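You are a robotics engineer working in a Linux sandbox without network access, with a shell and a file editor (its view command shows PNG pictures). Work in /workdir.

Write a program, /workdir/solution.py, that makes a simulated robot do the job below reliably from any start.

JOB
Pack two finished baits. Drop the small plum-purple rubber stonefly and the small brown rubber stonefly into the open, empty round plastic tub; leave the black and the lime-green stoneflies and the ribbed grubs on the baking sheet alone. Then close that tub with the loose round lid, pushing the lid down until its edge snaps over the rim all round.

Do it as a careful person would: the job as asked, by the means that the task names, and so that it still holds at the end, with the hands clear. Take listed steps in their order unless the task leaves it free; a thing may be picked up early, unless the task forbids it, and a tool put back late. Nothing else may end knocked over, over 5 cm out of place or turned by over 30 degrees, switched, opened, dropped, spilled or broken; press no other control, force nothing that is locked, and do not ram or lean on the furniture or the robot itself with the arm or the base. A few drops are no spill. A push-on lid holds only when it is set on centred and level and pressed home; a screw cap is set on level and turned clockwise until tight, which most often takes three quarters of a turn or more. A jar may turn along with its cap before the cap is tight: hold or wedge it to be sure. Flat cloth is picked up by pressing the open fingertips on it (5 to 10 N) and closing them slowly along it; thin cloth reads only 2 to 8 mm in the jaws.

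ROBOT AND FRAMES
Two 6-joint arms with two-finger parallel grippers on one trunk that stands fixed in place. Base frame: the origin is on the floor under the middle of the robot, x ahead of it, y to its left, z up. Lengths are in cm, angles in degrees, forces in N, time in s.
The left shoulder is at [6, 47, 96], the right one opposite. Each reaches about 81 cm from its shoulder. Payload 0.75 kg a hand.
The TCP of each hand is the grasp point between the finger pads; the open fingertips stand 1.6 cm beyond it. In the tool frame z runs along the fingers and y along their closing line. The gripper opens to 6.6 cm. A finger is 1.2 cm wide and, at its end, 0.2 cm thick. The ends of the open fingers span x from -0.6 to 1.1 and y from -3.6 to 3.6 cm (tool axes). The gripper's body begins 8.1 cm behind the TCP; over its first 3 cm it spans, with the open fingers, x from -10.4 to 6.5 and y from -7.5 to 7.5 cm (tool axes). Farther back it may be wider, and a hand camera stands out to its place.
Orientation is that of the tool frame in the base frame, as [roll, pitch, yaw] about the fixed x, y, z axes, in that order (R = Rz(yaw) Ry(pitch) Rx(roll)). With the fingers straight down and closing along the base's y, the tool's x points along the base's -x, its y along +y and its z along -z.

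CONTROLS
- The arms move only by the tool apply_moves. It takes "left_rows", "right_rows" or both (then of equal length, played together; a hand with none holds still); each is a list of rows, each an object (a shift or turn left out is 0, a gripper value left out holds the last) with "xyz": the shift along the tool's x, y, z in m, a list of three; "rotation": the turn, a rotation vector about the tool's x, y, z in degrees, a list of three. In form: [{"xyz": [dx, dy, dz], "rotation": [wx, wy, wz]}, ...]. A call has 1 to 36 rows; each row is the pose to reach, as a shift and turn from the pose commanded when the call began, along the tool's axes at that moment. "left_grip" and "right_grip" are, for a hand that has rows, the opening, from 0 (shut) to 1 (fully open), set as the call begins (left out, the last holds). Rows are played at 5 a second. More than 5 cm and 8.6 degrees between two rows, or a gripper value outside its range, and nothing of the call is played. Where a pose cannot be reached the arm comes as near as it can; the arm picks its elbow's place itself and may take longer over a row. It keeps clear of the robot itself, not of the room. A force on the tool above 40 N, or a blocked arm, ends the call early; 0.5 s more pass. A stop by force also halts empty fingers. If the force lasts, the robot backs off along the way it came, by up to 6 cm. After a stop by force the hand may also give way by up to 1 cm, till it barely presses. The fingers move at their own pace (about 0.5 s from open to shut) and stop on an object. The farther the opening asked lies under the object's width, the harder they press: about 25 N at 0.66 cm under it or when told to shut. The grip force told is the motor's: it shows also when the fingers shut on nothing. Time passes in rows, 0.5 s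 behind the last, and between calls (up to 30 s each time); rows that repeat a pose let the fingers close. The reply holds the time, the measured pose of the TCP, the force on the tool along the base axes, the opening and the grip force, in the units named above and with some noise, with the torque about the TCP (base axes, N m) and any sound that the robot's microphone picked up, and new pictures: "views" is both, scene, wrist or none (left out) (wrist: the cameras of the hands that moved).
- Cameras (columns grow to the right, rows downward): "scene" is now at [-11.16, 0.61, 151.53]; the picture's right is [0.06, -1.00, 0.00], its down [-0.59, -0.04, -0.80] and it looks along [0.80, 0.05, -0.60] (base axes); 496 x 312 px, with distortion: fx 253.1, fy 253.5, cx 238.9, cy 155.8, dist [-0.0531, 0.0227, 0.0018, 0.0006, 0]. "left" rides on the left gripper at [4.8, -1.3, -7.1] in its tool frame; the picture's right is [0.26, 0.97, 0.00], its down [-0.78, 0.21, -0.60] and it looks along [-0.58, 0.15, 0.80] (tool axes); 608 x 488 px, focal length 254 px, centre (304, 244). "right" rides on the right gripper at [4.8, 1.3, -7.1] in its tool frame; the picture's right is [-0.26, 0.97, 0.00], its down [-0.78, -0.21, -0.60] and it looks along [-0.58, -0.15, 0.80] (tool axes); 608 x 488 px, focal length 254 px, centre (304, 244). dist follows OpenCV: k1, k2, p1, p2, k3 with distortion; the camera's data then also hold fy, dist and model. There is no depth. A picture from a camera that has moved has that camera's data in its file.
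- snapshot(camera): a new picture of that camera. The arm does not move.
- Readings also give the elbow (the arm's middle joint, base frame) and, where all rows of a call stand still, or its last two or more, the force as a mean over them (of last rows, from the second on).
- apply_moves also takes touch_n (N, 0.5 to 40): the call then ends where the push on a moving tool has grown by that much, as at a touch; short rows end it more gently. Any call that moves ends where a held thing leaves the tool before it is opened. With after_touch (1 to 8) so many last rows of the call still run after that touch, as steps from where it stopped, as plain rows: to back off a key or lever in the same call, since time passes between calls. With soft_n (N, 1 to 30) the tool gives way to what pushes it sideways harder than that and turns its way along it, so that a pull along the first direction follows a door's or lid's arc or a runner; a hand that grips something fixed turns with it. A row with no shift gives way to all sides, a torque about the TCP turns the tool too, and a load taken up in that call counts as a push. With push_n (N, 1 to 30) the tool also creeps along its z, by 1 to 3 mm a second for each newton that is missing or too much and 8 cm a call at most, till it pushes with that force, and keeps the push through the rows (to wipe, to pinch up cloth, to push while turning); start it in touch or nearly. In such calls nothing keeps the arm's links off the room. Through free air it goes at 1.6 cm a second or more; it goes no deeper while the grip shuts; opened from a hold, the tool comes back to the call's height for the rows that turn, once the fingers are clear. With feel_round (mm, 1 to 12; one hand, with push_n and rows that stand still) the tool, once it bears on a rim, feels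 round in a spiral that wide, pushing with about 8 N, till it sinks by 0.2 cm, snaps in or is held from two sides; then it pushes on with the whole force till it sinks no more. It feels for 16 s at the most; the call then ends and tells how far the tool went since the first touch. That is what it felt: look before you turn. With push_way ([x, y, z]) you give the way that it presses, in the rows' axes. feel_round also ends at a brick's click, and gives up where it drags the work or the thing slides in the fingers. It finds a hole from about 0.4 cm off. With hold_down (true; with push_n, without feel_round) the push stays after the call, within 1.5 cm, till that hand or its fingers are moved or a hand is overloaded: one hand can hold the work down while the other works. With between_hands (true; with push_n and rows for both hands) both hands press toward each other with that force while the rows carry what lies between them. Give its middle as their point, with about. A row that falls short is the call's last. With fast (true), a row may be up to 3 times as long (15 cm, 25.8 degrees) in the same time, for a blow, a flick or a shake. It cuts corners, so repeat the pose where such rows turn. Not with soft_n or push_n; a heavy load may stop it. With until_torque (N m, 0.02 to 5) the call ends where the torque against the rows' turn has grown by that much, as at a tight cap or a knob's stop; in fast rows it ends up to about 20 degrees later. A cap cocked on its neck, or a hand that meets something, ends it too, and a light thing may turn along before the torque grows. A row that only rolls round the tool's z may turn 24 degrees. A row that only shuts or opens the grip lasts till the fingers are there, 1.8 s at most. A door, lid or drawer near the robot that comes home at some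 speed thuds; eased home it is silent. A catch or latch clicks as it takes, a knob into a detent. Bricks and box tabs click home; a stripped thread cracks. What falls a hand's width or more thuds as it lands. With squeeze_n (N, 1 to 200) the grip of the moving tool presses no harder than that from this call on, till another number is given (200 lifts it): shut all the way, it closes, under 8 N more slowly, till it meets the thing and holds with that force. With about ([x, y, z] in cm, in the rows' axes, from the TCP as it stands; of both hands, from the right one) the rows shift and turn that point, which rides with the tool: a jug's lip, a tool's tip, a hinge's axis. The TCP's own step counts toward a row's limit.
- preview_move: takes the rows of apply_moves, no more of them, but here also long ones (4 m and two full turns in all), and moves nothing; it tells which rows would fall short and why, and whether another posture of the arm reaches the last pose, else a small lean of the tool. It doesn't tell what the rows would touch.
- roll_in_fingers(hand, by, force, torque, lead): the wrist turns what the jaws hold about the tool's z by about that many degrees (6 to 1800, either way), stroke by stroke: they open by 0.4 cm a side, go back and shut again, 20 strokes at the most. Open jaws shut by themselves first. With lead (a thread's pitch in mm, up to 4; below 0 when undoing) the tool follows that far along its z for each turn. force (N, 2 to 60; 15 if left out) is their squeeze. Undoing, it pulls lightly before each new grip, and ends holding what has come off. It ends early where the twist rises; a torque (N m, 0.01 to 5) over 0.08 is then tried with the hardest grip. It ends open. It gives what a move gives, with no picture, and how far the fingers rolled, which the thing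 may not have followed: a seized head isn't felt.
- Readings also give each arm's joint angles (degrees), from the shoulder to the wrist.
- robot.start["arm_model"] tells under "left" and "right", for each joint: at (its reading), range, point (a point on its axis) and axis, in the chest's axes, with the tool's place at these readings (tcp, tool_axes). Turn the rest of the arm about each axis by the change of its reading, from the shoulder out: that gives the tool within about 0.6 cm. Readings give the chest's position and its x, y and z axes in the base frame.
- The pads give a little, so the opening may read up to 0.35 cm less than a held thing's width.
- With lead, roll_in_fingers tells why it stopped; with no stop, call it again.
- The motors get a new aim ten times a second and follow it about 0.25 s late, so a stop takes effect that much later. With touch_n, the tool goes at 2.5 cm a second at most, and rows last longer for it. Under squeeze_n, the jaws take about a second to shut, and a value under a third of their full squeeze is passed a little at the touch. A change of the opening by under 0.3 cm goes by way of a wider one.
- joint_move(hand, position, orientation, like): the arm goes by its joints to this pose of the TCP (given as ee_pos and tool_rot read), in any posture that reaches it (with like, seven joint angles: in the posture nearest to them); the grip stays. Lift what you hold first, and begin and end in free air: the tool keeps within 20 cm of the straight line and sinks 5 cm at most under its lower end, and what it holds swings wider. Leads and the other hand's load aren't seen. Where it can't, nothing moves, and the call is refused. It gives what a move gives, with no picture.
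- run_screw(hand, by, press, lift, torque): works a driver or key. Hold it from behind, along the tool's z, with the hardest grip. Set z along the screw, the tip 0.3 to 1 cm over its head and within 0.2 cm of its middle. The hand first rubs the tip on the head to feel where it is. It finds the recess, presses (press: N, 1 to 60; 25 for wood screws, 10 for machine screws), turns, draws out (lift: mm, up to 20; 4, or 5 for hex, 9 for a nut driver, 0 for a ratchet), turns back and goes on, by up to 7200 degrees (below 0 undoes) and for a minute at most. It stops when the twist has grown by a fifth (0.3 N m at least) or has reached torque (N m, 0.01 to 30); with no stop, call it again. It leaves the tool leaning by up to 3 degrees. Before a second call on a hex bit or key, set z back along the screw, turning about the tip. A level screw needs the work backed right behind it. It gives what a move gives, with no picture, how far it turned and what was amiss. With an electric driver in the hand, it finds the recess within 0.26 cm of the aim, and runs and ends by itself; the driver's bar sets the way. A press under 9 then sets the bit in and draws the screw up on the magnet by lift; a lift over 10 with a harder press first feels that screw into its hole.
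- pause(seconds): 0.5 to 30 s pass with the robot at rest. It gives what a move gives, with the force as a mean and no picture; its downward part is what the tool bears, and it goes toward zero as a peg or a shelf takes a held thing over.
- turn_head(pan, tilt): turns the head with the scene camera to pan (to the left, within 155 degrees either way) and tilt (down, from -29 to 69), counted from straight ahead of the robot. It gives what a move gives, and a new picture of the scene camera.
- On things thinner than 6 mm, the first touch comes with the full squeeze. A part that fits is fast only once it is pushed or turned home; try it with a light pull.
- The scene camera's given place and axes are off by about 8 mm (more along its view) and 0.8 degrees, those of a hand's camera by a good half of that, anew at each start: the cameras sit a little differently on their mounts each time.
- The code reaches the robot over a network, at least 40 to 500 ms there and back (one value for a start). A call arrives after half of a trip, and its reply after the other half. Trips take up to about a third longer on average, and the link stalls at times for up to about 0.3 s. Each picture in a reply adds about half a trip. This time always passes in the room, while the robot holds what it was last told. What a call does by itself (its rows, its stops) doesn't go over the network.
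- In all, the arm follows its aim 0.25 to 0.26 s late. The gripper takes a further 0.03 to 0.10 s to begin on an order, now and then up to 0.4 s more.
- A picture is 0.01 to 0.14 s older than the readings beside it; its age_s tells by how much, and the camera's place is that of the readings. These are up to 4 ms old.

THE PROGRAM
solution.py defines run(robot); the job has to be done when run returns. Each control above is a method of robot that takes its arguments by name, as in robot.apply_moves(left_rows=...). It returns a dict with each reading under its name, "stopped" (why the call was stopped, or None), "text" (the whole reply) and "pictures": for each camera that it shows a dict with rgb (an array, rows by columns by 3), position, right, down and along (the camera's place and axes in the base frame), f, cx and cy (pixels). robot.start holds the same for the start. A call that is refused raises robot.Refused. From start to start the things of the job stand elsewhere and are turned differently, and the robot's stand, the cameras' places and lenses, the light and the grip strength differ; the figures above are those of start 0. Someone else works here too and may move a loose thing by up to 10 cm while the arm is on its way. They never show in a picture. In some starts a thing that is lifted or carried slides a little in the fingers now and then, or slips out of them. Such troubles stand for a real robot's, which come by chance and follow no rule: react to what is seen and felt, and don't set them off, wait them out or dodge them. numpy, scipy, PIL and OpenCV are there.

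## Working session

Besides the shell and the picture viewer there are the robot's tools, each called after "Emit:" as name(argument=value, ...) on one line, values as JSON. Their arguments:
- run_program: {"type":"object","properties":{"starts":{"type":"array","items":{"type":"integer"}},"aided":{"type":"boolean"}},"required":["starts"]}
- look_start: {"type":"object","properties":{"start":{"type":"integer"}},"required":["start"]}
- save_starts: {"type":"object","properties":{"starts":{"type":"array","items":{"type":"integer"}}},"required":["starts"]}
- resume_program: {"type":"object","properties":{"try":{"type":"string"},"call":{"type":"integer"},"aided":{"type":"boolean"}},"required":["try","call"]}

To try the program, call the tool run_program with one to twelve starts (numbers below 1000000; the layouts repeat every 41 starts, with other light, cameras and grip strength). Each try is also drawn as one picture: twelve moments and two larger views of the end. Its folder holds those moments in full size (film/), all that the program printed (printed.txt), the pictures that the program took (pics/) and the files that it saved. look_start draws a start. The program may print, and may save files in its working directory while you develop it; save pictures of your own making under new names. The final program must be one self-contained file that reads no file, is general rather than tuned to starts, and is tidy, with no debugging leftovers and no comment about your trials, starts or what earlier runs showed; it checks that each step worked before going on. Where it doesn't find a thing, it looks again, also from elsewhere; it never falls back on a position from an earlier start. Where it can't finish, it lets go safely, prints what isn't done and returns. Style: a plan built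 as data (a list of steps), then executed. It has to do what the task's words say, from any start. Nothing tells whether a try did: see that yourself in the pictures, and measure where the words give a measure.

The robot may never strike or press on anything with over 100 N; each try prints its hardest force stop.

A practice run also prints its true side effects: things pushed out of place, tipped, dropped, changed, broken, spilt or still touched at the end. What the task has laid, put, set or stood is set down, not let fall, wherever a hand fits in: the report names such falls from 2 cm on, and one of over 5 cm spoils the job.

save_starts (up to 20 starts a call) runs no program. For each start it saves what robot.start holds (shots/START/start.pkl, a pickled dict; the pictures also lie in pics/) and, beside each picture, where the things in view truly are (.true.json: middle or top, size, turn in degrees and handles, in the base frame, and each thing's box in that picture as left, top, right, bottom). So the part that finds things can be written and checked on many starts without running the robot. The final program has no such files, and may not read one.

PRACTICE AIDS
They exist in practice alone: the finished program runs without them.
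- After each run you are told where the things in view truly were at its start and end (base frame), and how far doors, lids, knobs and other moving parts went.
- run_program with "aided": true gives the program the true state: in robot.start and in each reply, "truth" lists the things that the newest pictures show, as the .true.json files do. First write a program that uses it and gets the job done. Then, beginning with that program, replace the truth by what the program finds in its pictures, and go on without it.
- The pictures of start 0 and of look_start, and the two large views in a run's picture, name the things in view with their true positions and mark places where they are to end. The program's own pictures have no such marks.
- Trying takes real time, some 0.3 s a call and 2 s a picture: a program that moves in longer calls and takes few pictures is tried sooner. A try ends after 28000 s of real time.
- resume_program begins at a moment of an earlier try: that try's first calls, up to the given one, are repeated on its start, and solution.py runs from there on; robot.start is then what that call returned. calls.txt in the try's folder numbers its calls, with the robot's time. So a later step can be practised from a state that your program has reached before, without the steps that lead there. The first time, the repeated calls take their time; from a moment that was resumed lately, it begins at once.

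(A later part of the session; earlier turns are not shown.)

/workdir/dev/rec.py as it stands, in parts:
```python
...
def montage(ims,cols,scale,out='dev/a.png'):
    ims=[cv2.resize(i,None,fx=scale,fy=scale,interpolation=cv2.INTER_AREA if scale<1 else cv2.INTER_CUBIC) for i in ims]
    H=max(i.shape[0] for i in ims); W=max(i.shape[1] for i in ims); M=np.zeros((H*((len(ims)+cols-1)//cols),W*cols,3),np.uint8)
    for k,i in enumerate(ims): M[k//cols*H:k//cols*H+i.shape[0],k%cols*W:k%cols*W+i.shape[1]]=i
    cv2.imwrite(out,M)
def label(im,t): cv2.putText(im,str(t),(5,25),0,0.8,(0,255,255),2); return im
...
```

```bash
cd /workdir && cat src/d_job.py
```

```text
# ---------------------------------------------------------------- postures

def shortfall(value, wanted):
    """A cost that is nothing at `wanted` and grows steeply toward zero."""
    return 10 * max(0.0, 1 - value / wanted) ** 2


def stretch(arm, poses):
    """A cost for a nearly straight elbow, which grows each time that the arm is stopped."""
    elbow = min(inverse(arm.side, pose, 1)[2] for pose in poses)
    return shortfall(elbow - STRAIGHT_ELBOW, BENT_ELBOW + 5 * arm.stops - STRAIGHT_ELBOW)


def cheapest(options, what):
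    """The option of least cost among tuples (cost, ...), without its cost."""
    best = min(options, key=lambda option: option[0], default=None)
    if best is None:
        raise Trouble(f"no posture to {what}")
    return best[1:]


def downward_postures(arm, place, yaws, leans=LEANS):
    """(cost, pose) for each yaw at which the hand reaches `place` and can look at it."""
    for yaw, lean in product(yaws, leans):
        pose = Pose(place, pointing(yaw, lean))
        way = [backed(pose, LOOK_DISTANCE), shifted(pose, 3.5 * UP), pose]
        room = joint_room(arm.side, way, 1)
        if room > 3:
            yield shortfall(room, 20) + stretch(arm, way) + (lean / 25) ** 2, pose


def outward_yaws(arm, place, half=30):
    return bearing(place - SHOULDER[arm.side]) + span(half, 15)


def looking_options(arms, place):
    """Postures to look down at `place`, at best with the hand turned as the arm points."""
    for arm, veer in product(arms, (0, 30, -30)):
        for cost, pose in downward_postures(arm, place, outward_yaws(arm, place, 0) + veer):
            yield cost + abs(veer) / 30, arm, pose


def hover_options(arms, place):
    """Postures to look at `place`; one that seems just out of reach is seen from short of it."""
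    return list(looking_options(arms, place)) or [
        option for arm in arms
        for option in looking_options([arm], place - 4 * unit(flat(place - SHOULDER[arm.side])))]


def tub_options(arms, tub):
    """Postures to look into the tub, in which the hand also reaches its far half."""
    for arm in arms:
        yield from looking_options([arm], tub + 4 * UP + unit(flat(tub - SHOULDER[arm.side])))


def grasp_options(arms, fly, tub):
    """Postures to grasp the fly across its body, for an arm that also reaches the tub."""
    place, (fingers, body) = fly.place, hand_points(FLY_OPENING)
    for arm in arms:
        onward = min((cost for cost, _, _ in tub_options([arm], tub + UP)), default=50)
        for skew, half_turn in product(span(50, 10), (0, 180)):
            yaw = fly.yaw + skew + half_turn
            aside = wrap(yaw - bearing(place - SHOULDER[arm.side]))
            if abs(aside) > 150:
                continue
            for cost, pose in downward_postures(arm, place, [yaw], GRASP_LEANS):
                room = min(tub_room(placed(np.vstack([fingers, body]), pose), tub),
                           placed(body, pose)[:, 2].min() - place[2] - 1.0)
                yield (cost + onward + (skew / 22) ** 2 + (skew / 32) ** 4 + (aside / 100) ** 2
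                       + shortfall(room, 2.0), arm, pose)


def release_options(arm, axes, tub, lying):
    """(cost, pose over the rim, pose inside) for letting a fly go low down, clear of the wall."""
    fingers, body = hand_points(RELEASE_OPENING)
    for offset in grid(span(2.0, 0.5), span(2.0, 0.5), [0.0]):
        entry, aside = Pose(tub + offset + (TUB_HEIGHT + 1.5) * UP, axes), np.hypot(*offset[:2])
        if aside > 2.1 or joint_room(arm.side, [entry], arm.bend) < 1:
            continue
        gap = min((flat_distance(place, offset) for place in lying), default=3.0)
        cost = (aside / 4) ** 2 + 0.3 * shortfall(gap, 3.0) + stretch(arm, [entry])
        for height in np.arange(1.2, 4.8, 0.4):
            pose = Pose(tub + offset + height * UP, axes)
            room = min(tub_room(placed(fingers, pose), tub, inside=True),
                       tub_room(placed(body, pose), tub) - 0.5)
            yield cost + (height / 2) ** 2 + shortfall(room, 0.9), entry, pose


def slide_options(arm, start, shift, tub, leans):
    """Postures to slide the lid; one of the earlier `leans` may have slipped, and costs more."""
    points = np.vstack(hand_points(SLIDE_OPENING))
    for yaw, (lean, roll) in product(outward_yaws(arm, start), SLIDING.items()):
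        pose = touching(start, pointing(yaw, lean, roll), SLIDE_OPENING)
        way = [backed(pose, 7.0), shifted(pose, 2.5 * UP), pose]
        way += between(pose, shifted(pose, shift))
        room = joint_room(arm.side, way, 1)
        if room > 3:
            gap = min(tub_room(placed(points, at), tub) for at in way)
            yield (shortfall(room, 20) + stretch(arm, way) + (lean / 25) ** 2
                   + shortfall(gap, 2.0) + leans.count(lean), lean, pose)


def edge_options(arms, lid, edge):
    """Postures that show the lid and the bench's edge near it, but not the bench's front."""
    place = lid - ((lid - edge.point) @ edge.inward) * edge.inward
    outline = circles(((LID_RADIUS + 1.0, LID_HEIGHT / 2),), 24)
    line = place + span(20, 1.0)[:, None] * np.cross(UP, edge.inward)
    sights = ((lid + outline, 1.0), (place + BRINK * edge.inward + outline, 1.0),
              (line[flat_distance(line, place) > LID_RADIUS], 0.6))
    for arm, aside, lean, offset in product(arms, (-90, 90), LEANS, (5.0, 6.5, 8.0)):
        axes = pointing(bearing(edge.inward), lean, aside)
        camera = place + edge.inward + offset * axes[:, 0] + 20 * UP
        pose = Pose(camera + axes @ (TIP - arm.eye.position), axes)
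        room = joint_room(arm.side, [pose], 1)
        if room > 3:
            hidden = sum(shortfall(arm.in_sight(pose, points), share) for points, share in sights)
            yield shortfall(room, 30) + (lean / 25) ** 2 + hidden, arm, pose


def edgewise(side, yaw, pitch):
    """Tool axes with the jaws one over the other and the camera on the upper side."""
    return pointing(yaw, 90 - pitch, 90 if side == "right" else -90)


def pinch_pose(side, lid, yaw):
    """Where the hand pinches the `lid`, which then still leans on its far edge."""
    axes, rotation = edgewise(side, yaw, PINCH_PITCH), tilt_to(lid.axis)
    height = LID_HEIGHT / 2 + 2 * LID_RADIUS * np.sin(np.radians(PINCH_PITCH))
    return Pose(lid.foot + rotation @ ((BITE - LID_RADIUS) * heading(yaw) + height * UP),
                rotation @ axes)


def pinched_lid(side, droop=0.0):
    """The lid between the jaws of an edgewise hand, in tool axes from their tip."""
    upper = UP @ edgewise(side, 0, 0)
    rotation = turn(droop * np.cross(upper, UP))
    return Round(rotation @ (LID_RADIUS * UP - LID_HEIGHT / 2 * upper) - BITE * UP,
                 rotation @ upper, 0.0)


def carried(lid, pose):
    return Round(placed(lid.foot, pose), pose.axes @ lid.axis, lid.support)


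def in_hand(lid, pose):
    return Round((lid.foot - pose.tip) @ pose.axes, lid.axis @ pose.axes, lid.support)


def droop_of(held):
    """The angle by which a lid that is given in tool axes hangs down from the fingers."""
    return np.degrees(np.arcsin(held.axis[2]))


def hook_pose(side, tub, yaw, held, stage):
    """Where the hand holds the lid's far skirt by the tub's rim, at a `stage` of its way."""
    gap, height, _ = stage
    axes = edgewise(side, yaw, max(HOOK_TILT - droop_of(held), PINCH_PITCH))
    skirt = held.foot + SKIRT_RADIUS * unit(UP - held.axis[2] * held.axis)
    tip = (TUB_RADIUS + gap) * heading(yaw) + (TUB_HEIGHT + height) * UP - axes @ skirt
    return Pose(tub.foot + tilt_to(tub.axis) @ tip, tilt_to(tub.axis) @ axes)


def lowering_poses(side, tub, yaw, rim=TUB_HEIGHT):
    """The way on which the lower finger, ever steeper, lets the lid's edge slip off it."""
    level = [touching((rim + height) * UP - (TUB_RADIUS + gap) * heading(yaw),
                      edgewise(side, yaw, pitch), LOOSE_OPENING) for gap, height, pitch in LOWERING]
    rotation = tilt_to(tub.axis)
    return [Pose(tub.foot + rotation @ tip, rotation @ axes) for tip, axes in level]


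def sighting_pose(side, tub, yaw):
    """Where the hand, turned as for hooking, sees the lid on the `tub` from the side."""
    return Pose(tub + 9 * UP - 11.5 * heading(yaw), edgewise(side, yaw, HOOK_TILT))


def overlooking(pose):
    """The pose from which the hand sees the lid or the tub ahead of it."""
    return shifted(backed(pose, 4.0), 7.0 * UP)


def hook_options(side, bend, tub, yaw):
    """(cost, yaw, first pose) for the headings near `yaw` along which the lid can be hooked on."""
    for way in yaw + span(70, 10):
        level, drooping = (hook_pose(side, standing(tub), way, pinched_lid(side, droop), HOOKING[2])
                           for droop in (0, 25))
        leaving = lowering_poses(side, standing(tub), way)
        room = joint_room(side, [overlooking(level), drooping, level, *leaving,
                                 overlooking(leaving[-1]), sighting_pose(side, tub, way)], bend)
        if room > 5:
            yield shortfall(room, 30) + abs(way - yaw) / 100, way, overlooking(level)


def carry_options(arms, lids, tub, inward):
    """Ways to pinch the lid at one of the places `lids` and take it to the tub."""
    points = np.vstack(hand_points(JAW))
    for arm, bend, skew in product(arms, (1, -1), span(30, 10)):
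        yaw = bearing(inward) + skew
        hooks = sorted(hook_options(arm.side, bend, tub, yaw), key=lambda option: option[0])
        for (hook_cost, _, arrival), (lid_cost, lid) in product(hooks[:1], lids):
            pinch = pinch_pose(arm.side, standing(lid), yaw)
            poses = [backed(pinch, 5), pinch, overlooking(pinch)]
            room = joint_room(arm.side, poses + between(poses[2], arrival, 8, 15), bend)
            if room > 5:
                gap = min(tub_room(placed(points, pose), tub) for pose in poses)
                yield (hook_cost + lid_cost + shortfall(room, 30) + shortfall(gap, 3.0)
                       + (skew / 35) ** 2 + shortfall(backed(pinch, 27).tip[0] + 12, 10),
                       arm, bend, lid, yaw)


def nudge_pose(lid, way, axes, advance):
    """Where the fingers stand when, rising, they have pushed the `lid` by `advance` along `way`."""
    backs, depth = np.arange(0, 4, 0.1), (1.0 - 0.45 * max(advance, 0)) * UP
    fingers = np.vstack([finger_points(side, PRESS_OPENING, backs) for side in (-1, 1)])
    fingers = (fingers - TIP) @ axes.T - depth
    reach = LID_RADIUS + (fingers[fingers[:, 2] < 0.5] @ way).max()
    return Pose(lid + (advance - reach) * way - depth, axes)


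def nudge_options(arms, lid, way):
    """Postures to push the lid along `way`, at best with fingers that lean that way."""
    place = lid - (LID_RADIUS + 2.5) * way
    for arm in arms:
        for cost, pose in downward_postures(arm, place, outward_yaws(arm, place, 60)):
            poses = [backed(Pose(lid + UP, pose.axes), LOOK_DISTANCE), overlooking(pose),
                     shifted(pose, 5 * way), shifted(pose, -2 * UP)]
            if joint_room(arm.side, poses, 1) > 3:
                yield cost - 3 * pose.axes[:, 2] @ way + abs(pose.axes[:, 1] @ way), arm, pose


def search_place(unseen, tub, random):
    """A place amid many `unseen` ones near the tub; chance makes each search look anew."""
    worth = (flat_distance(unseen[:, None], unseen) < 8) @ np.exp(-flat_distance(unseen, tub) / 20)
    return unseen[(worth * random.uniform(0.8, 1.0, len(unseen))).argmax()]


def nearest(flies, place):
    return min(flies, key=lambda fly: flat_distance(fly.place, place), default=None)


# ---------------------------------------------------------------- the job

Hooking = namedtuple("Hooking", "arm bend yaw tub")


class Job:
    def __init__(self, robot):
        self.link = Link(robot)
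        self.arms = [Arm(self.link, side) for side in SHOULDER]
        self.hand = self.arms[0]  # the arm at work
        self.tub = self.lid = self.edge = None  # as last seen
        self.flies, self.packed = [], {}  # as last seen, on the bench and in the tub
        self.failures = Counter()  # of each step, since it last worked
        self.bench, self.random = None, np.random.default_rng(0)  # places to search
        self.way_back = None  # to put back what is held: poses before and after the jaws open
        self.leans = []  # of the fingers, at each slide so far
        self.held = None  # the lid, as it lies in the fingers
        self.hooked = None  # how the lid was put on, and the tub as that hand saw it
        self.slope = self.stray = np.zeros(3)  # the lid's tilt on the tub; how far that has slid

    def choose(self, options, what):
        """The cheapest option; after repeated failures chance varies it, for a fresh view."""
        spread = 3.0 * (max([1, *self.failures.values()]) - 1)
        varied = ((cost + spread * self.random.uniform(), *rest) for cost, *rest in options)
        return cheapest(varied, what)

    def bring(self, arm, pose, bend=1):
        """Takes `arm` to `pose`, once the other one is out of the way; empty jaws open."""
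        for other in self.arms:
            if other is not arm:
                other.park()
        self.hand = arm
        arm.travel(pose, bend)
        if arm.opening < JAW - 0.2 and not self.way_back:
            arm.grip(JAW)

    def hover_over(self, place):
        arm, pose = self.choose(hover_options(self.arms, place), "look there")
        self.bring(arm, backed(pose, LOOK_DISTANCE))
        return arm

    def survey(self):
        """Finds the tub, the lid, the bench's front edge and likely flies with the head."""
        for arm in self.arms:
            arm.park()
        for pan in (0, 25, -25):
            view = View(self.link.call("turn_head", pan=pan, tilt=45)["pictures"]["scene"])
            tub, lid = (find_round(view, shape, WORK_MIDDLE, WORK_RADIUS, 0.02, 0.3)
                        for shape in (TUB, LID))
            if not (tub and lid and lid.support > PLAIN
                    and flat_distance(tub.foot, lid.foot) > LID_RADIUS + 3):
                continue
            edge = find_front_edge(view, lid.foot, span(70, 1.0), 40)
            if edge:
                self.tub, self.lid, self.edge = tub.foot, lid.foot, edge
                self.flies = [fly for fly in find_flies(view, tub.foot, SEARCH_RADIUS, 0.45, LIT)
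                              if self.depth_of(fly.place) > -1]
                places, top, wood, seen = top_view(view, tub.foot, SEARCH_RADIUS, 0.5)
                wood *= seen & (np.exp(top[..., 0]) > LIT * view.wood_value)
                self.bench = places[(closed(wood, 8) > 0.5) & (self.depth_of(places) > 0)
                                    & (flat_distance(places, self.tub) > TUB_RADIUS)]
                return
        raise Trouble("the tub, the lid or the bench's edge is not to be seen")

    def find_fly(self, kind):
        """Looks closely at the likely places, then all over the bench round the tub."""
        likely = sorted(self.flies, key=lambda fly: flat_distance(fly.place, self.tub) / 50
< truncated lines 307-349 >
...= arm.pose.tip - grasp.tip, wrap(fly.yaw - bearing(across) - 90, 180)
            close = np.linalg.norm(miss) < -0.4 * axes[2, 2]
            arm.ease_off()
            if close and abs(skew) < IN_LINE or not tries_left:
                return
            if close:
                arm.grip(TURNING_OPENING)
                arm.grip(FLY_OPENING)
                fly = fly._replace(yaw=fly.yaw - 0.9 * skew)
            fly = fly._replace(place=fly.place + miss[2] * UP)  # the bench's height, as felt
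            arm.lift_off(2.0)

    def pick_fly(self, kind):
        if kind in self.packed:
            return
        fly = self.find_fly(kind)
        arm, grasp = self.choose(grasp_options(self.arms, fly, self.tub), "grasp the fly")
        above = backed(grasp, LOOK_DISTANCE)
        self.bring(arm, above)
        self.straddle_fly(self.see_fly_again(fly, -2.5), grasp.axes)
        self.shut_on(f"the {kind} stonefly", FLY_SQUEEZE)
        self.way_back = [above, shifted(arm.pose, 0.5 * UP)], [above]
        arm.lift_off(2.0)
        arm.go(above)
        self.check_hold(f"the {kind} stonefly")

    def shut_on(self, what, squeeze=200):
        """Shuts the jaws, and opens them again unless they stop at the width of `what`."""
        arm, opening = self.hand, self.hand.opening
        arm.grip(0.0, squeeze)
        if not HELD[0] < arm.opening < HELD[1]:
            arm.grip(min(opening, JAW))
            raise Trouble(f"the jaws did not shut on {what}")

    def check_hold(self, what):
        if not HELD[0] < self.hand.opening < HELD[1]:
            raise Trouble(f"{what} is not in the fingers")

    def see_tub(self, view):
        tub = find_round(view, TUB, self.tub, 12.0, 1.0, 4.0)
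        if tub is None:
            raise Trouble("the tub is no longer where it was")
        self.tub = tub.foot
        return tub

    def stand_over_tub(self, arms):
        """Stands one of the `arms` over the tub, and returns its picture from there."""
        for _ in range(3):
            aim = self.tub
            arm, pose = self.choose(tub_options(arms, aim), "reach the tub")
            self.bring(arm, backed(pose, LOOK_DISTANCE - 1))
            view = arm.look()
            if np.linalg.norm(self.see_tub(view).foot - aim) < 3.0:
                return view
        raise Trouble("the tub does not stay in its place")

    def look_into_tub(self, arms=None):
        self.packed.update(find_flies_in_tub(self.stand_over_tub(arms or self.arms), self.tub))

    def drop_fly(self, kind):
        """Takes the fly down into the tub, lets it go and sees that it lies there."""
        if kind in self.packed:
            return
        arm = self.hand
        self.stand_over_tub([arm])
        above = arm.pose
        entry, release = cheapest(release_options(arm, above.axes, self.tub, self.packed.values()),
                                  "reach into the tub")
        arm.settle(entry, 0.3)
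        arm.go(release, 1.0)
        self.check_hold(f"the {kind} stonefly")
        arm.grip(RELEASE_OPENING)
        self.way_back = None
        arm.go(entry, 1.0)
        arm.go(above)
        self.flies = [fly for fly in self.flies if fly.kind != kind]
        self.look_into_tub([arm])
        if kind not in self.packed:
            raise Trouble(f"the {kind} stonefly is not to be seen in the tub")

    def see_lid(self, radius=12.0, tilt_doubt=4.0):
        """Finds the lid near where it was; if too little of it shows, from farther off."""
        for retreat in (0.0, 4.0):
            if retreat:
                self.hand.go(backed(self.hand.pose, retreat))
            view = self.hand.look()
            lid = find_round(view, LID, self.lid, radius, 1.0, tilt_doubt)
            if lid and lid.support > PLAIN:
                self.lid = lid.foot
                return view, lid
        raise Trouble("the lid is no longer where it was")

    def depth_of(self, place):
        return (place - self.edge.point) @ self.edge.inward

    def brink_places(self):
        """(cost, place) for the places at the bench's edge to which the lid can be slid."""
        inward = self.edge.inward
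        for aside in span(16, 4):
            place = self.lid + (BRINK - self.depth_of(self.lid)) * inward + aside * np.cross(
                UP, inward)
            gap = (flat_distance(np.linspace(self.lid, place, 12)[1:], self.tub).min()
                   - LID_RADIUS - TUB_FLOOR_RADIUS)
            yield (aside / 12) ** 2 + 3 * shortfall(gap, 4.0), place

    def slide_lid(self, shift, beyond):
        """Slides the lid under the fingertips, set down `beyond` cm past its middle."""
        arm, start = self.hand, self.lid + beyond * self.edge.inward + LID_HEIGHT * UP
        lean, pose = cheapest(slide_options(arm, start, shift, self.tub, self.leans),
                              "slide the lid")
        self.leans.append(lean)
        arm.travel(backed(pose, 7.0))
        arm.grip(SLIDE_OPENING)
        arm.settle(shifted(pose, 1.5 * UP), 0.4)
        arm.press(6, 2.4)
        arm.press(6, 0.6, shifted(arm.pose, shift))
        arm.lift_off(2.0)
        self.lid = self.lid + shift

    def slide_lid_near_edge(self):
        """Slides the lid toward a part of the edge from which a hand can take it to the tub."""
        if self.depth_of(self.lid) > NEAR_EDGE:
            self.stand_over_lid()
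            _, _, place, _ = cheapest(carry_options(
                self.arms, list(self.brink_places()), self.tub, self.edge.inward), "take the lid")
            self.slide_lid(place + 5.0 * self.edge.inward - self.lid, -2.0)

    def slide_lid_over_edge(self):
        """Sees lid and edge in one close picture, then slides the lid till it hangs over."""
        for _ in range(2):
            arm, pose = self.choose(edge_options(self.arms, self.lid, self.edge), "see the edge")
            self.bring(arm, pose)
            view, lid = self.see_lid()
            view.level_by(lid)
            edge = find_front_edge(view, self.lid, bearing(self.edge.inward) + span(8, 1.0), 25)
            if edge is None or (self.lid - edge.point) @ edge.inward > NEAR_EDGE + 1:
                raise Trouble("the lid does not lie near the bench's edge")
            self.edge = edge
        for _ in range(4):
            if self.depth_of(self.lid) < BRINK + BRINK_SLACK:
                return
            self.slide_lid((BRINK - self.depth_of(self.lid)) * edge.inward, 2.0)
            self.bring(arm, pose)
            self.see_lid()
        raise Trouble("the lid does not follow the fingers")

    def pinch_lid(self):
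        """Brings the open jaws round the lid's edge by sight, shuts them and lifts it."""
        aim = self.lid
        arm, bend, _, yaw = self.choose(carry_options(
            self.arms, [(0, aim)], self.tub, self.edge.inward), "pinch the lid")
        self.bring(arm, overlooking(pinch_pose(arm.side, standing(aim), yaw)), bend)
        _, lid = self.see_lid()
        if flat_distance(lid.foot, aim) > 5.0:
            raise Trouble("the lid has been moved")
        arm.settle(backed(pinch_pose(arm.side, lid, yaw), 3.0), 0.4)
        for _ in range(6):
            lid = fit_round(arm.look(), LID, lid, doubt(0.4, 0.4, 3.0))
            if lid.support < PLAIN:
                raise Trouble("the lid is no longer where it was")
            pinch = pinch_pose(arm.side, lid, yaw)
            error = (pinch.tip - arm.pose.tip) @ pinch.axes
            if abs(error[2]) < 0.15 and np.hypot(*error[:2]) < 0.4:
                break
            arm.follow([pinch], 0.5, touch_n=25)
        else:
            raise Trouble("the fingers don't come to rest at the lid's edge")
        self.shut_on("the lid")
        self.held, self.hooked, self.stray = pinched_lid(arm.side), None, np.zeros(3)
        inward = self.edge.inward * max(
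            run for run in range(7) if not run or flat_distance(
                lid.foot + run * self.edge.inward, self.tub) > LID_RADIUS + TUB_RADIUS + 1)
        way = lowering_poses(arm.side, lid._replace(foot=lid.foot + inward), yaw, 0.0)
        self.way_back = [overlooking(way[0]), shifted(way[0], 2.3 * UP)], way
        low = shifted(arm.pose, 1.8 * UP)
        arm.follow([low, shifted(low, inward), shifted(low, inward + 9 * UP)])
        self.see_held_lid()

    def see_held_lid(self):
        """Sees how the lid lies in the fingers; returns the picture with the lid masked."""
        arm = self.hand
        self.check_hold("the lid")
        view, pose = arm.look(), arm.pose
        fingers, view.hidden = view.hidden, np.zeros_like(view.hidden)
        lid = fit_held_lid(view, carried(self.held, pose), pose)
        margin = 0.1 if self.held.support else 0.0  # in favour of how it was last seen
        for droop in (0, 10, 20, 30):
            if lid.support < CLEAR:
                other = fit_held_lid(view, carried(pinched_lid(arm.side, droop), pose), pose)
                if other.support > lid.support + margin:
                    lid, margin = other, 0.0
        if lid.support > PLAIN:
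            self.held = in_hand(lid, pose)
        lid = carried(self.held, pose)
        view.hidden = fingers
        view.hide(lid.foot + circles(sum(LID, ()), 30) @ tilt_to(lid.axis).T)
        return view

    def steer_lid(self, tub, yaw):
        """Takes the lid through the stages of hooking; tells whether the tub stayed in sight."""
        arm = self.hand
        for stage in HOOKING:
            arm.settle(hook_pose(arm.side, tub, yaw, self.held, stage), 0.25, stage[-1])
            tub = fit_round(self.see_held_lid(), TUB, tub, doubt(0.5, 0.5, 3.0))
            if tub.support < 0.25:
                arm.go(shifted(arm.pose, 3 * UP), 1.0)
                return False
            self.hooked = Hooking(arm, arm.bend, yaw, tub)
        return True

    def hook_lid(self):
        """Dips the lid's far skirt behind the tub's rim and draws it back against it."""
        arm = self.hand
        for _ in range(4):
            aim = self.tub
            yaw, arrival = cheapest(hook_options(
                arm.side, arm.bend, aim, bearing(arm.pose.axes[:, 2])), "take the lid to the tub")
            arm.go(arrival)
            tub = self.see_tub(self.see_held_lid())
            if not self.held.support:
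                raise Trouble("the lid does not lie well in the fingers")
            if np.linalg.norm(tub.foot - aim) < 3.0 and self.steer_lid(tub, yaw):
                return
        raise Trouble("the tub does not stay in its place")

    def let_lid_down(self):
        """The lower finger lowers the lid's near edge onto the rim and slips out."""
        arm, _, yaw, tub = self.hooked
        way = lowering_poses(arm.side, tub, yaw)
        self.way_back = None
        arm.grip(LOOSE_OPENING)
        for pose in way:
            arm.go(pose, 0.4)
        arm.go(overlooking(way[-1]))

    def sight_lid(self):
        """Sees from the side how the lid lies on the tub."""
        if not self.hooked:
            raise Trouble("the lid has not been put on the tub")
        arm, bend, yaw, tub = self.hooked
        pose, seat = sighting_pose(arm.side, tub.foot, yaw), tub.foot + SEAT_HEIGHT * tub.axis
        self.bring(arm, shifted(pose, 6 * UP), bend)
        arm.go(pose)
        view = arm.look()
        arm.go(shifted(pose, 6 * UP))
        lid = max((fit_round(view, LID, tub._replace(foot=seat + self.stray - drag * heading(yaw)),
                             doubt(1.0, 0.4, 4.0)) for drag in (-1, 1, 3)),
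                  key=lambda fit: fit.support)
        if lid.support < PLAIN:
            raise Trouble("the lid does not lie on the tub")
        self.lid = lid.foot
        self.slope, self.stray = flat(lid.axis - tub.axis), flat(lid.foot - seat)

    def nudge_lid(self, way):
        """Pushes the lid on the tub a little along `way`, after a close look at that edge."""
        for _ in range(2):
            arm, pose = cheapest(nudge_options(self.arms, self.lid, way), "nudge the lid")
            self.bring(arm, backed(Pose(self.lid + UP, pose.axes), LOOK_DISTANCE))
            _, lid = self.see_lid(5.0, 6.0)
        arm.grip(PRESS_OPENING)
        for height in (6.0, 3.0):
            arm.settle(shifted(nudge_pose(lid.foot, way, pose.axes, -1.0), height * UP), 0.4)
            lid = fit_round(arm.look(), LID, lid, doubt(0.6, 0.6, 3.0))
        if lid.support < 0.15:
            raise Trouble("the lid's edge is not to be seen")
        start, touch, end = (nudge_pose(lid.foot, way, pose.axes, advance)
                             for advance in (-1.0, 0.0, 1.3))
        arm.settle(shifted(start, 2.5 * UP), 0.3)
        arm.settle(start, 0.3, 1.0)
        arm.follow([touch, end], 0.3)
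        arm.follow([start, overlooking(pose)], 1.0)

    def level_lid(self):
        """Pushes a cocked lid at its low side, till its skirt drops over the rim all round."""
        for _ in range(3):
            if np.degrees(np.linalg.norm(self.slope)) > LEVEL and not self.snapped:
                self.nudge_lid(-unit(self.slope))
                self.sight_lid()

    @property
    def snapped(self):
        return "snap" in self.link.heard

    def stand_over_lid(self):
        for _ in range(3):
            aim = self.lid
            self.hover_over(aim)
            self.see_lid()
            if np.linalg.norm(self.lid - aim) < 3.0:
                return self.hand
        raise Trouble("the lid does not stay in its place")

    def return_tub(self):
        """Slides the tub back by its lid if it has strayed from its place."""
        if np.linalg.norm(self.stray) > STRAY:
            self.stand_over_lid()
            self.slide_lid(-self.stray, 0.0)
            self.stray = np.zeros(3)

    def press_lid(self):
        """Presses the lid's middle and lets go, each time harder, till the snap is heard."""
        for force in PRESS_FORCES:
            arm = self.stand_over_lid()
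            above = arm.pose
            arm.grip(PRESS_OPENING)
            arm.settle(touching(self.lid + (LID_HEIGHT + 1.3) * UP, above.axes), 0.3)
            arm.press(force, 3.0)
            arm.lift_off(2.0)
            arm.go(above)
            if self.snapped:
                return
        raise Trouble("the lid did not snap")

    def let_go(self):
        """Puts back what the working hand still holds, and draws the hand clear."""
        arm, way_back, self.way_back = self.hand, self.way_back, None
        if way_back and arm.opening > HELD[0]:
            (above, low), leaving = way_back
            self.hooked = None
            arm.lift_off(2.0)
            arm.rise()
            arm.travel(raised(arm.side, above), arm.bend)
            arm.go(above)
            arm.go(low, 1.0)
            arm.grip(LOOSE_OPENING)
            for pose in leaving:
                arm.go(pose, 0.6)
        sunk = BENCH + 9 - arm.pose.tip[2]
        if sunk > 0:
            arm.withdraw(max(4.0, -sunk * arm.pose.axes[2, 2]))
            arm.rise()
```

```bash
cd /workdir && cat > dev/ver.py <<'E'
import sys,glob; sys.path.insert(0,'dev'); from rec import *
n={30:84,31:113,32:97,33:72,34:101,35:106,36:73,37:74,38:73,39:84}
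ims=[]
for s,k in n.items():
    im=cv2.imread(glob.glob('runs/082_start%d/pics/%03d_*.png'%(s,k))[0])
    ims.append(label(im[0:300,150:450].copy(),str(s)))
montage(ims,5,1.0)
E
python3 dev/ver.py
```

```text
(no output)
```

View /workdir/dev/a.png

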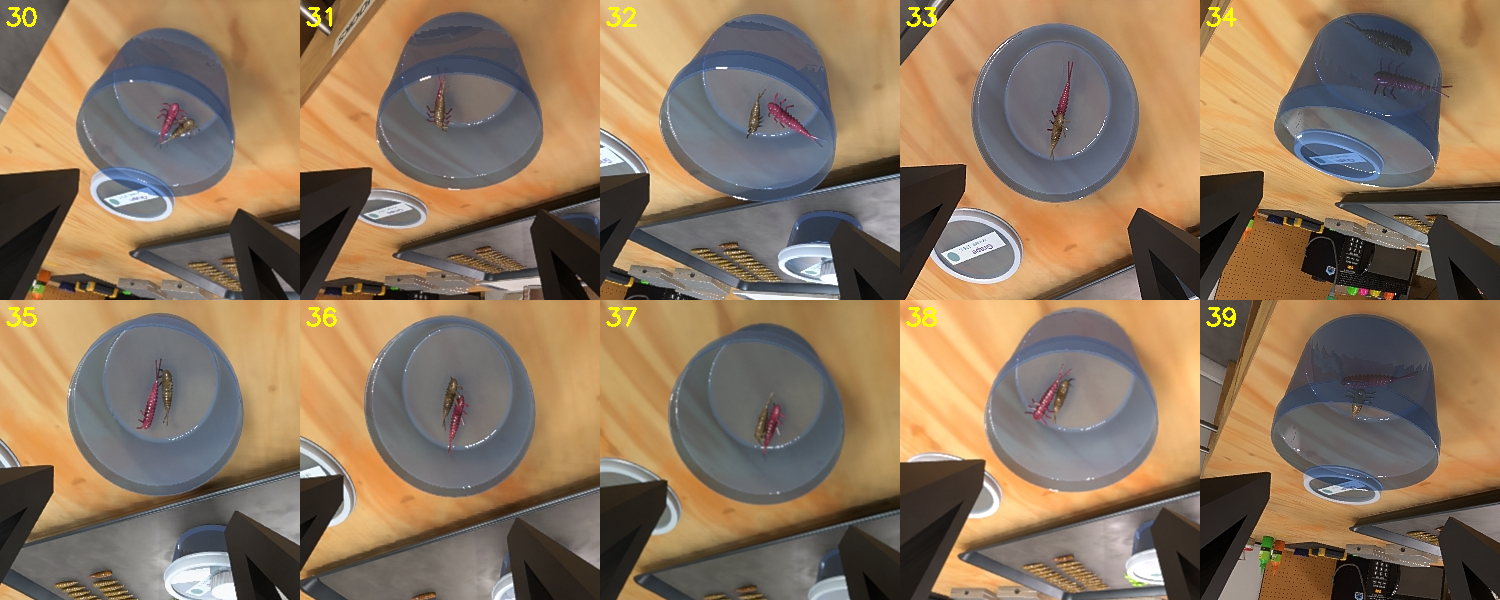

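```bash
cd /workdir && cat > dev/ver2.py <<'E'
import sys,glob; sys.path.insert(0,'dev'); from rec import *
ims=[]
for run in sys.argv[1:]:
    f=sorted(glob.glob(run+'/film/*.png'))[-1]
    im=cv2.imread(f)
    h,w=im.shape[:2]
    ims.append(label(cv2.resize(im[int(h*.2):int(h*.7),int(w*.28):int(w*.72)],(400,284),interpolation=cv2.INTER_CUBIC),run.split('start')[-1]))
print(h,w)
montage(ims,4,1.0)
E
python3 dev/ver2.py runs/082_start*; grep -c -i snap runs/082_start*/calls.txt; tail -8 runs/082_start30/calls.txt
```

```text
400 640
runs/082_start30/calls.txt:27
runs/082_start31/calls.txt:32
runs/082_start32/calls.txt:29
runs/082_start33/calls.txt:27
runs/082_start34/calls.txt:29
runs/082_start35/calls.txt:32
runs/082_start36/calls.txt:29
runs/082_start37/calls.txt:27
runs/082_start38/calls.txt:26
runs/082_start39/calls.txt:27
runs/082_start40/calls.txt:91
134 233.9 s apply_moves
135 236.1 s apply_moves
136 239.8 s apply_moves
137 241.0 s apply_moves
138 242.0 s apply_moves
139 242.8 s joint_move
140 244.9 s apply_moves
141 249.3 s apply_moves
```

View /workdir/dev/a.png

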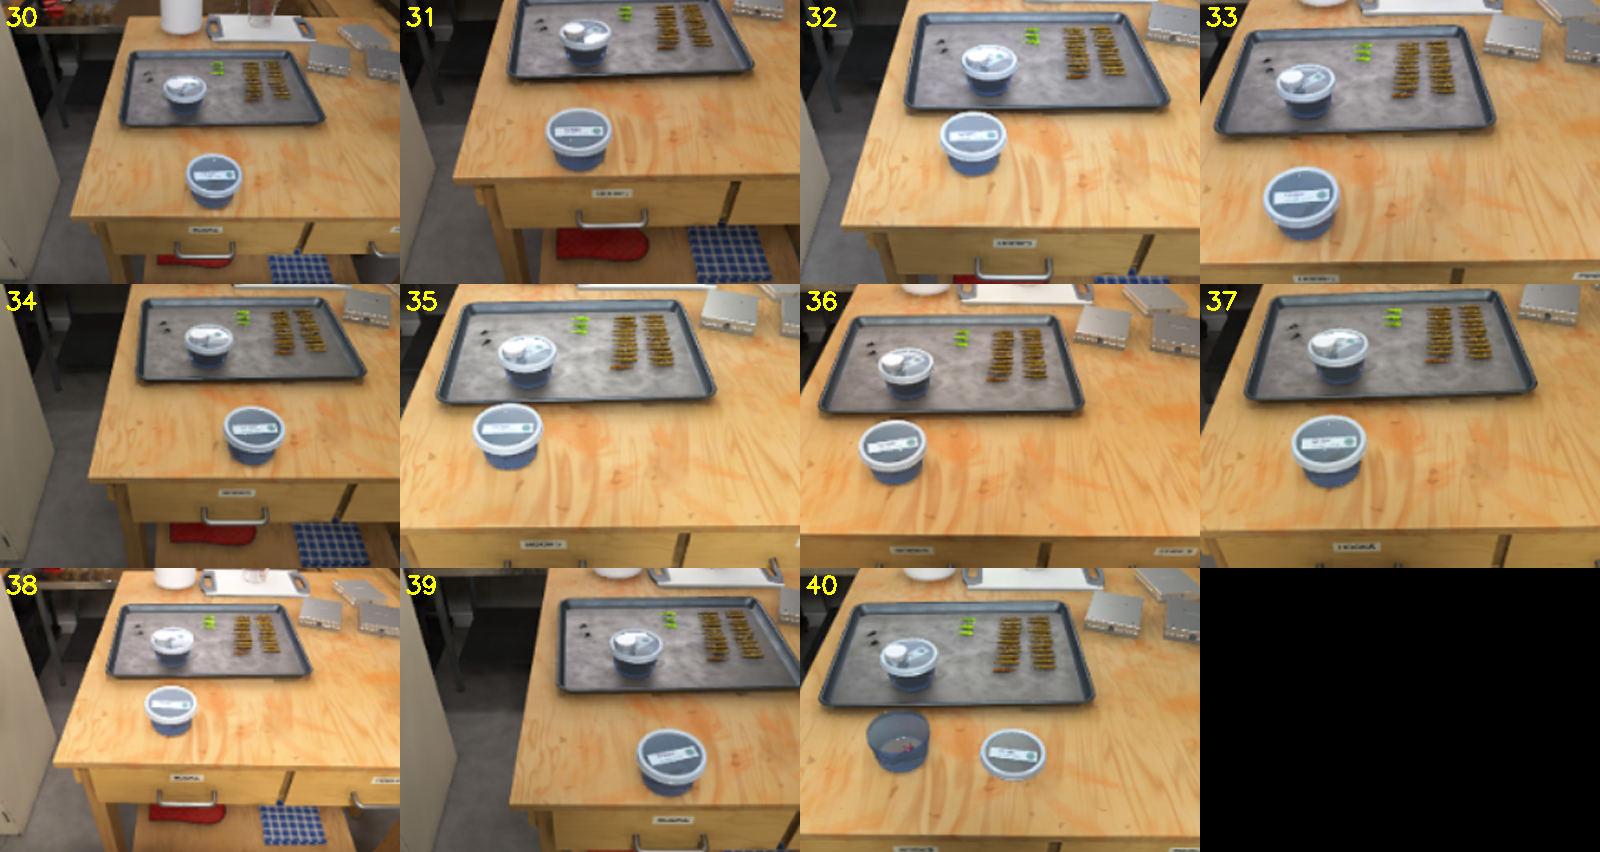

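```bash
cd /workdir && cat > dev/ver3.py <<'E'
import sys,glob; sys.path.insert(0,'dev'); from rec import *
ims=[]
for run in sys.argv[1:]:
  for f in sorted(glob.glob(run+'/film/*.png')):
    im=cv2.imread(f)
    h,w=im.shape[:2]
    ims.append(label(cv2.resize(im[int(h*.2):int(h*.7),int(w*.28):int(w*.72)],(266,189),interpolation=cv2.INTER_CUBIC),run.split('start')[-1]+' '+f.split('_')[-1][:-4]))
montage(ims,6,1.0)
E
python3 dev/ver3.py runs/082_start32 runs/082_start34
```

```text
(no output)
```

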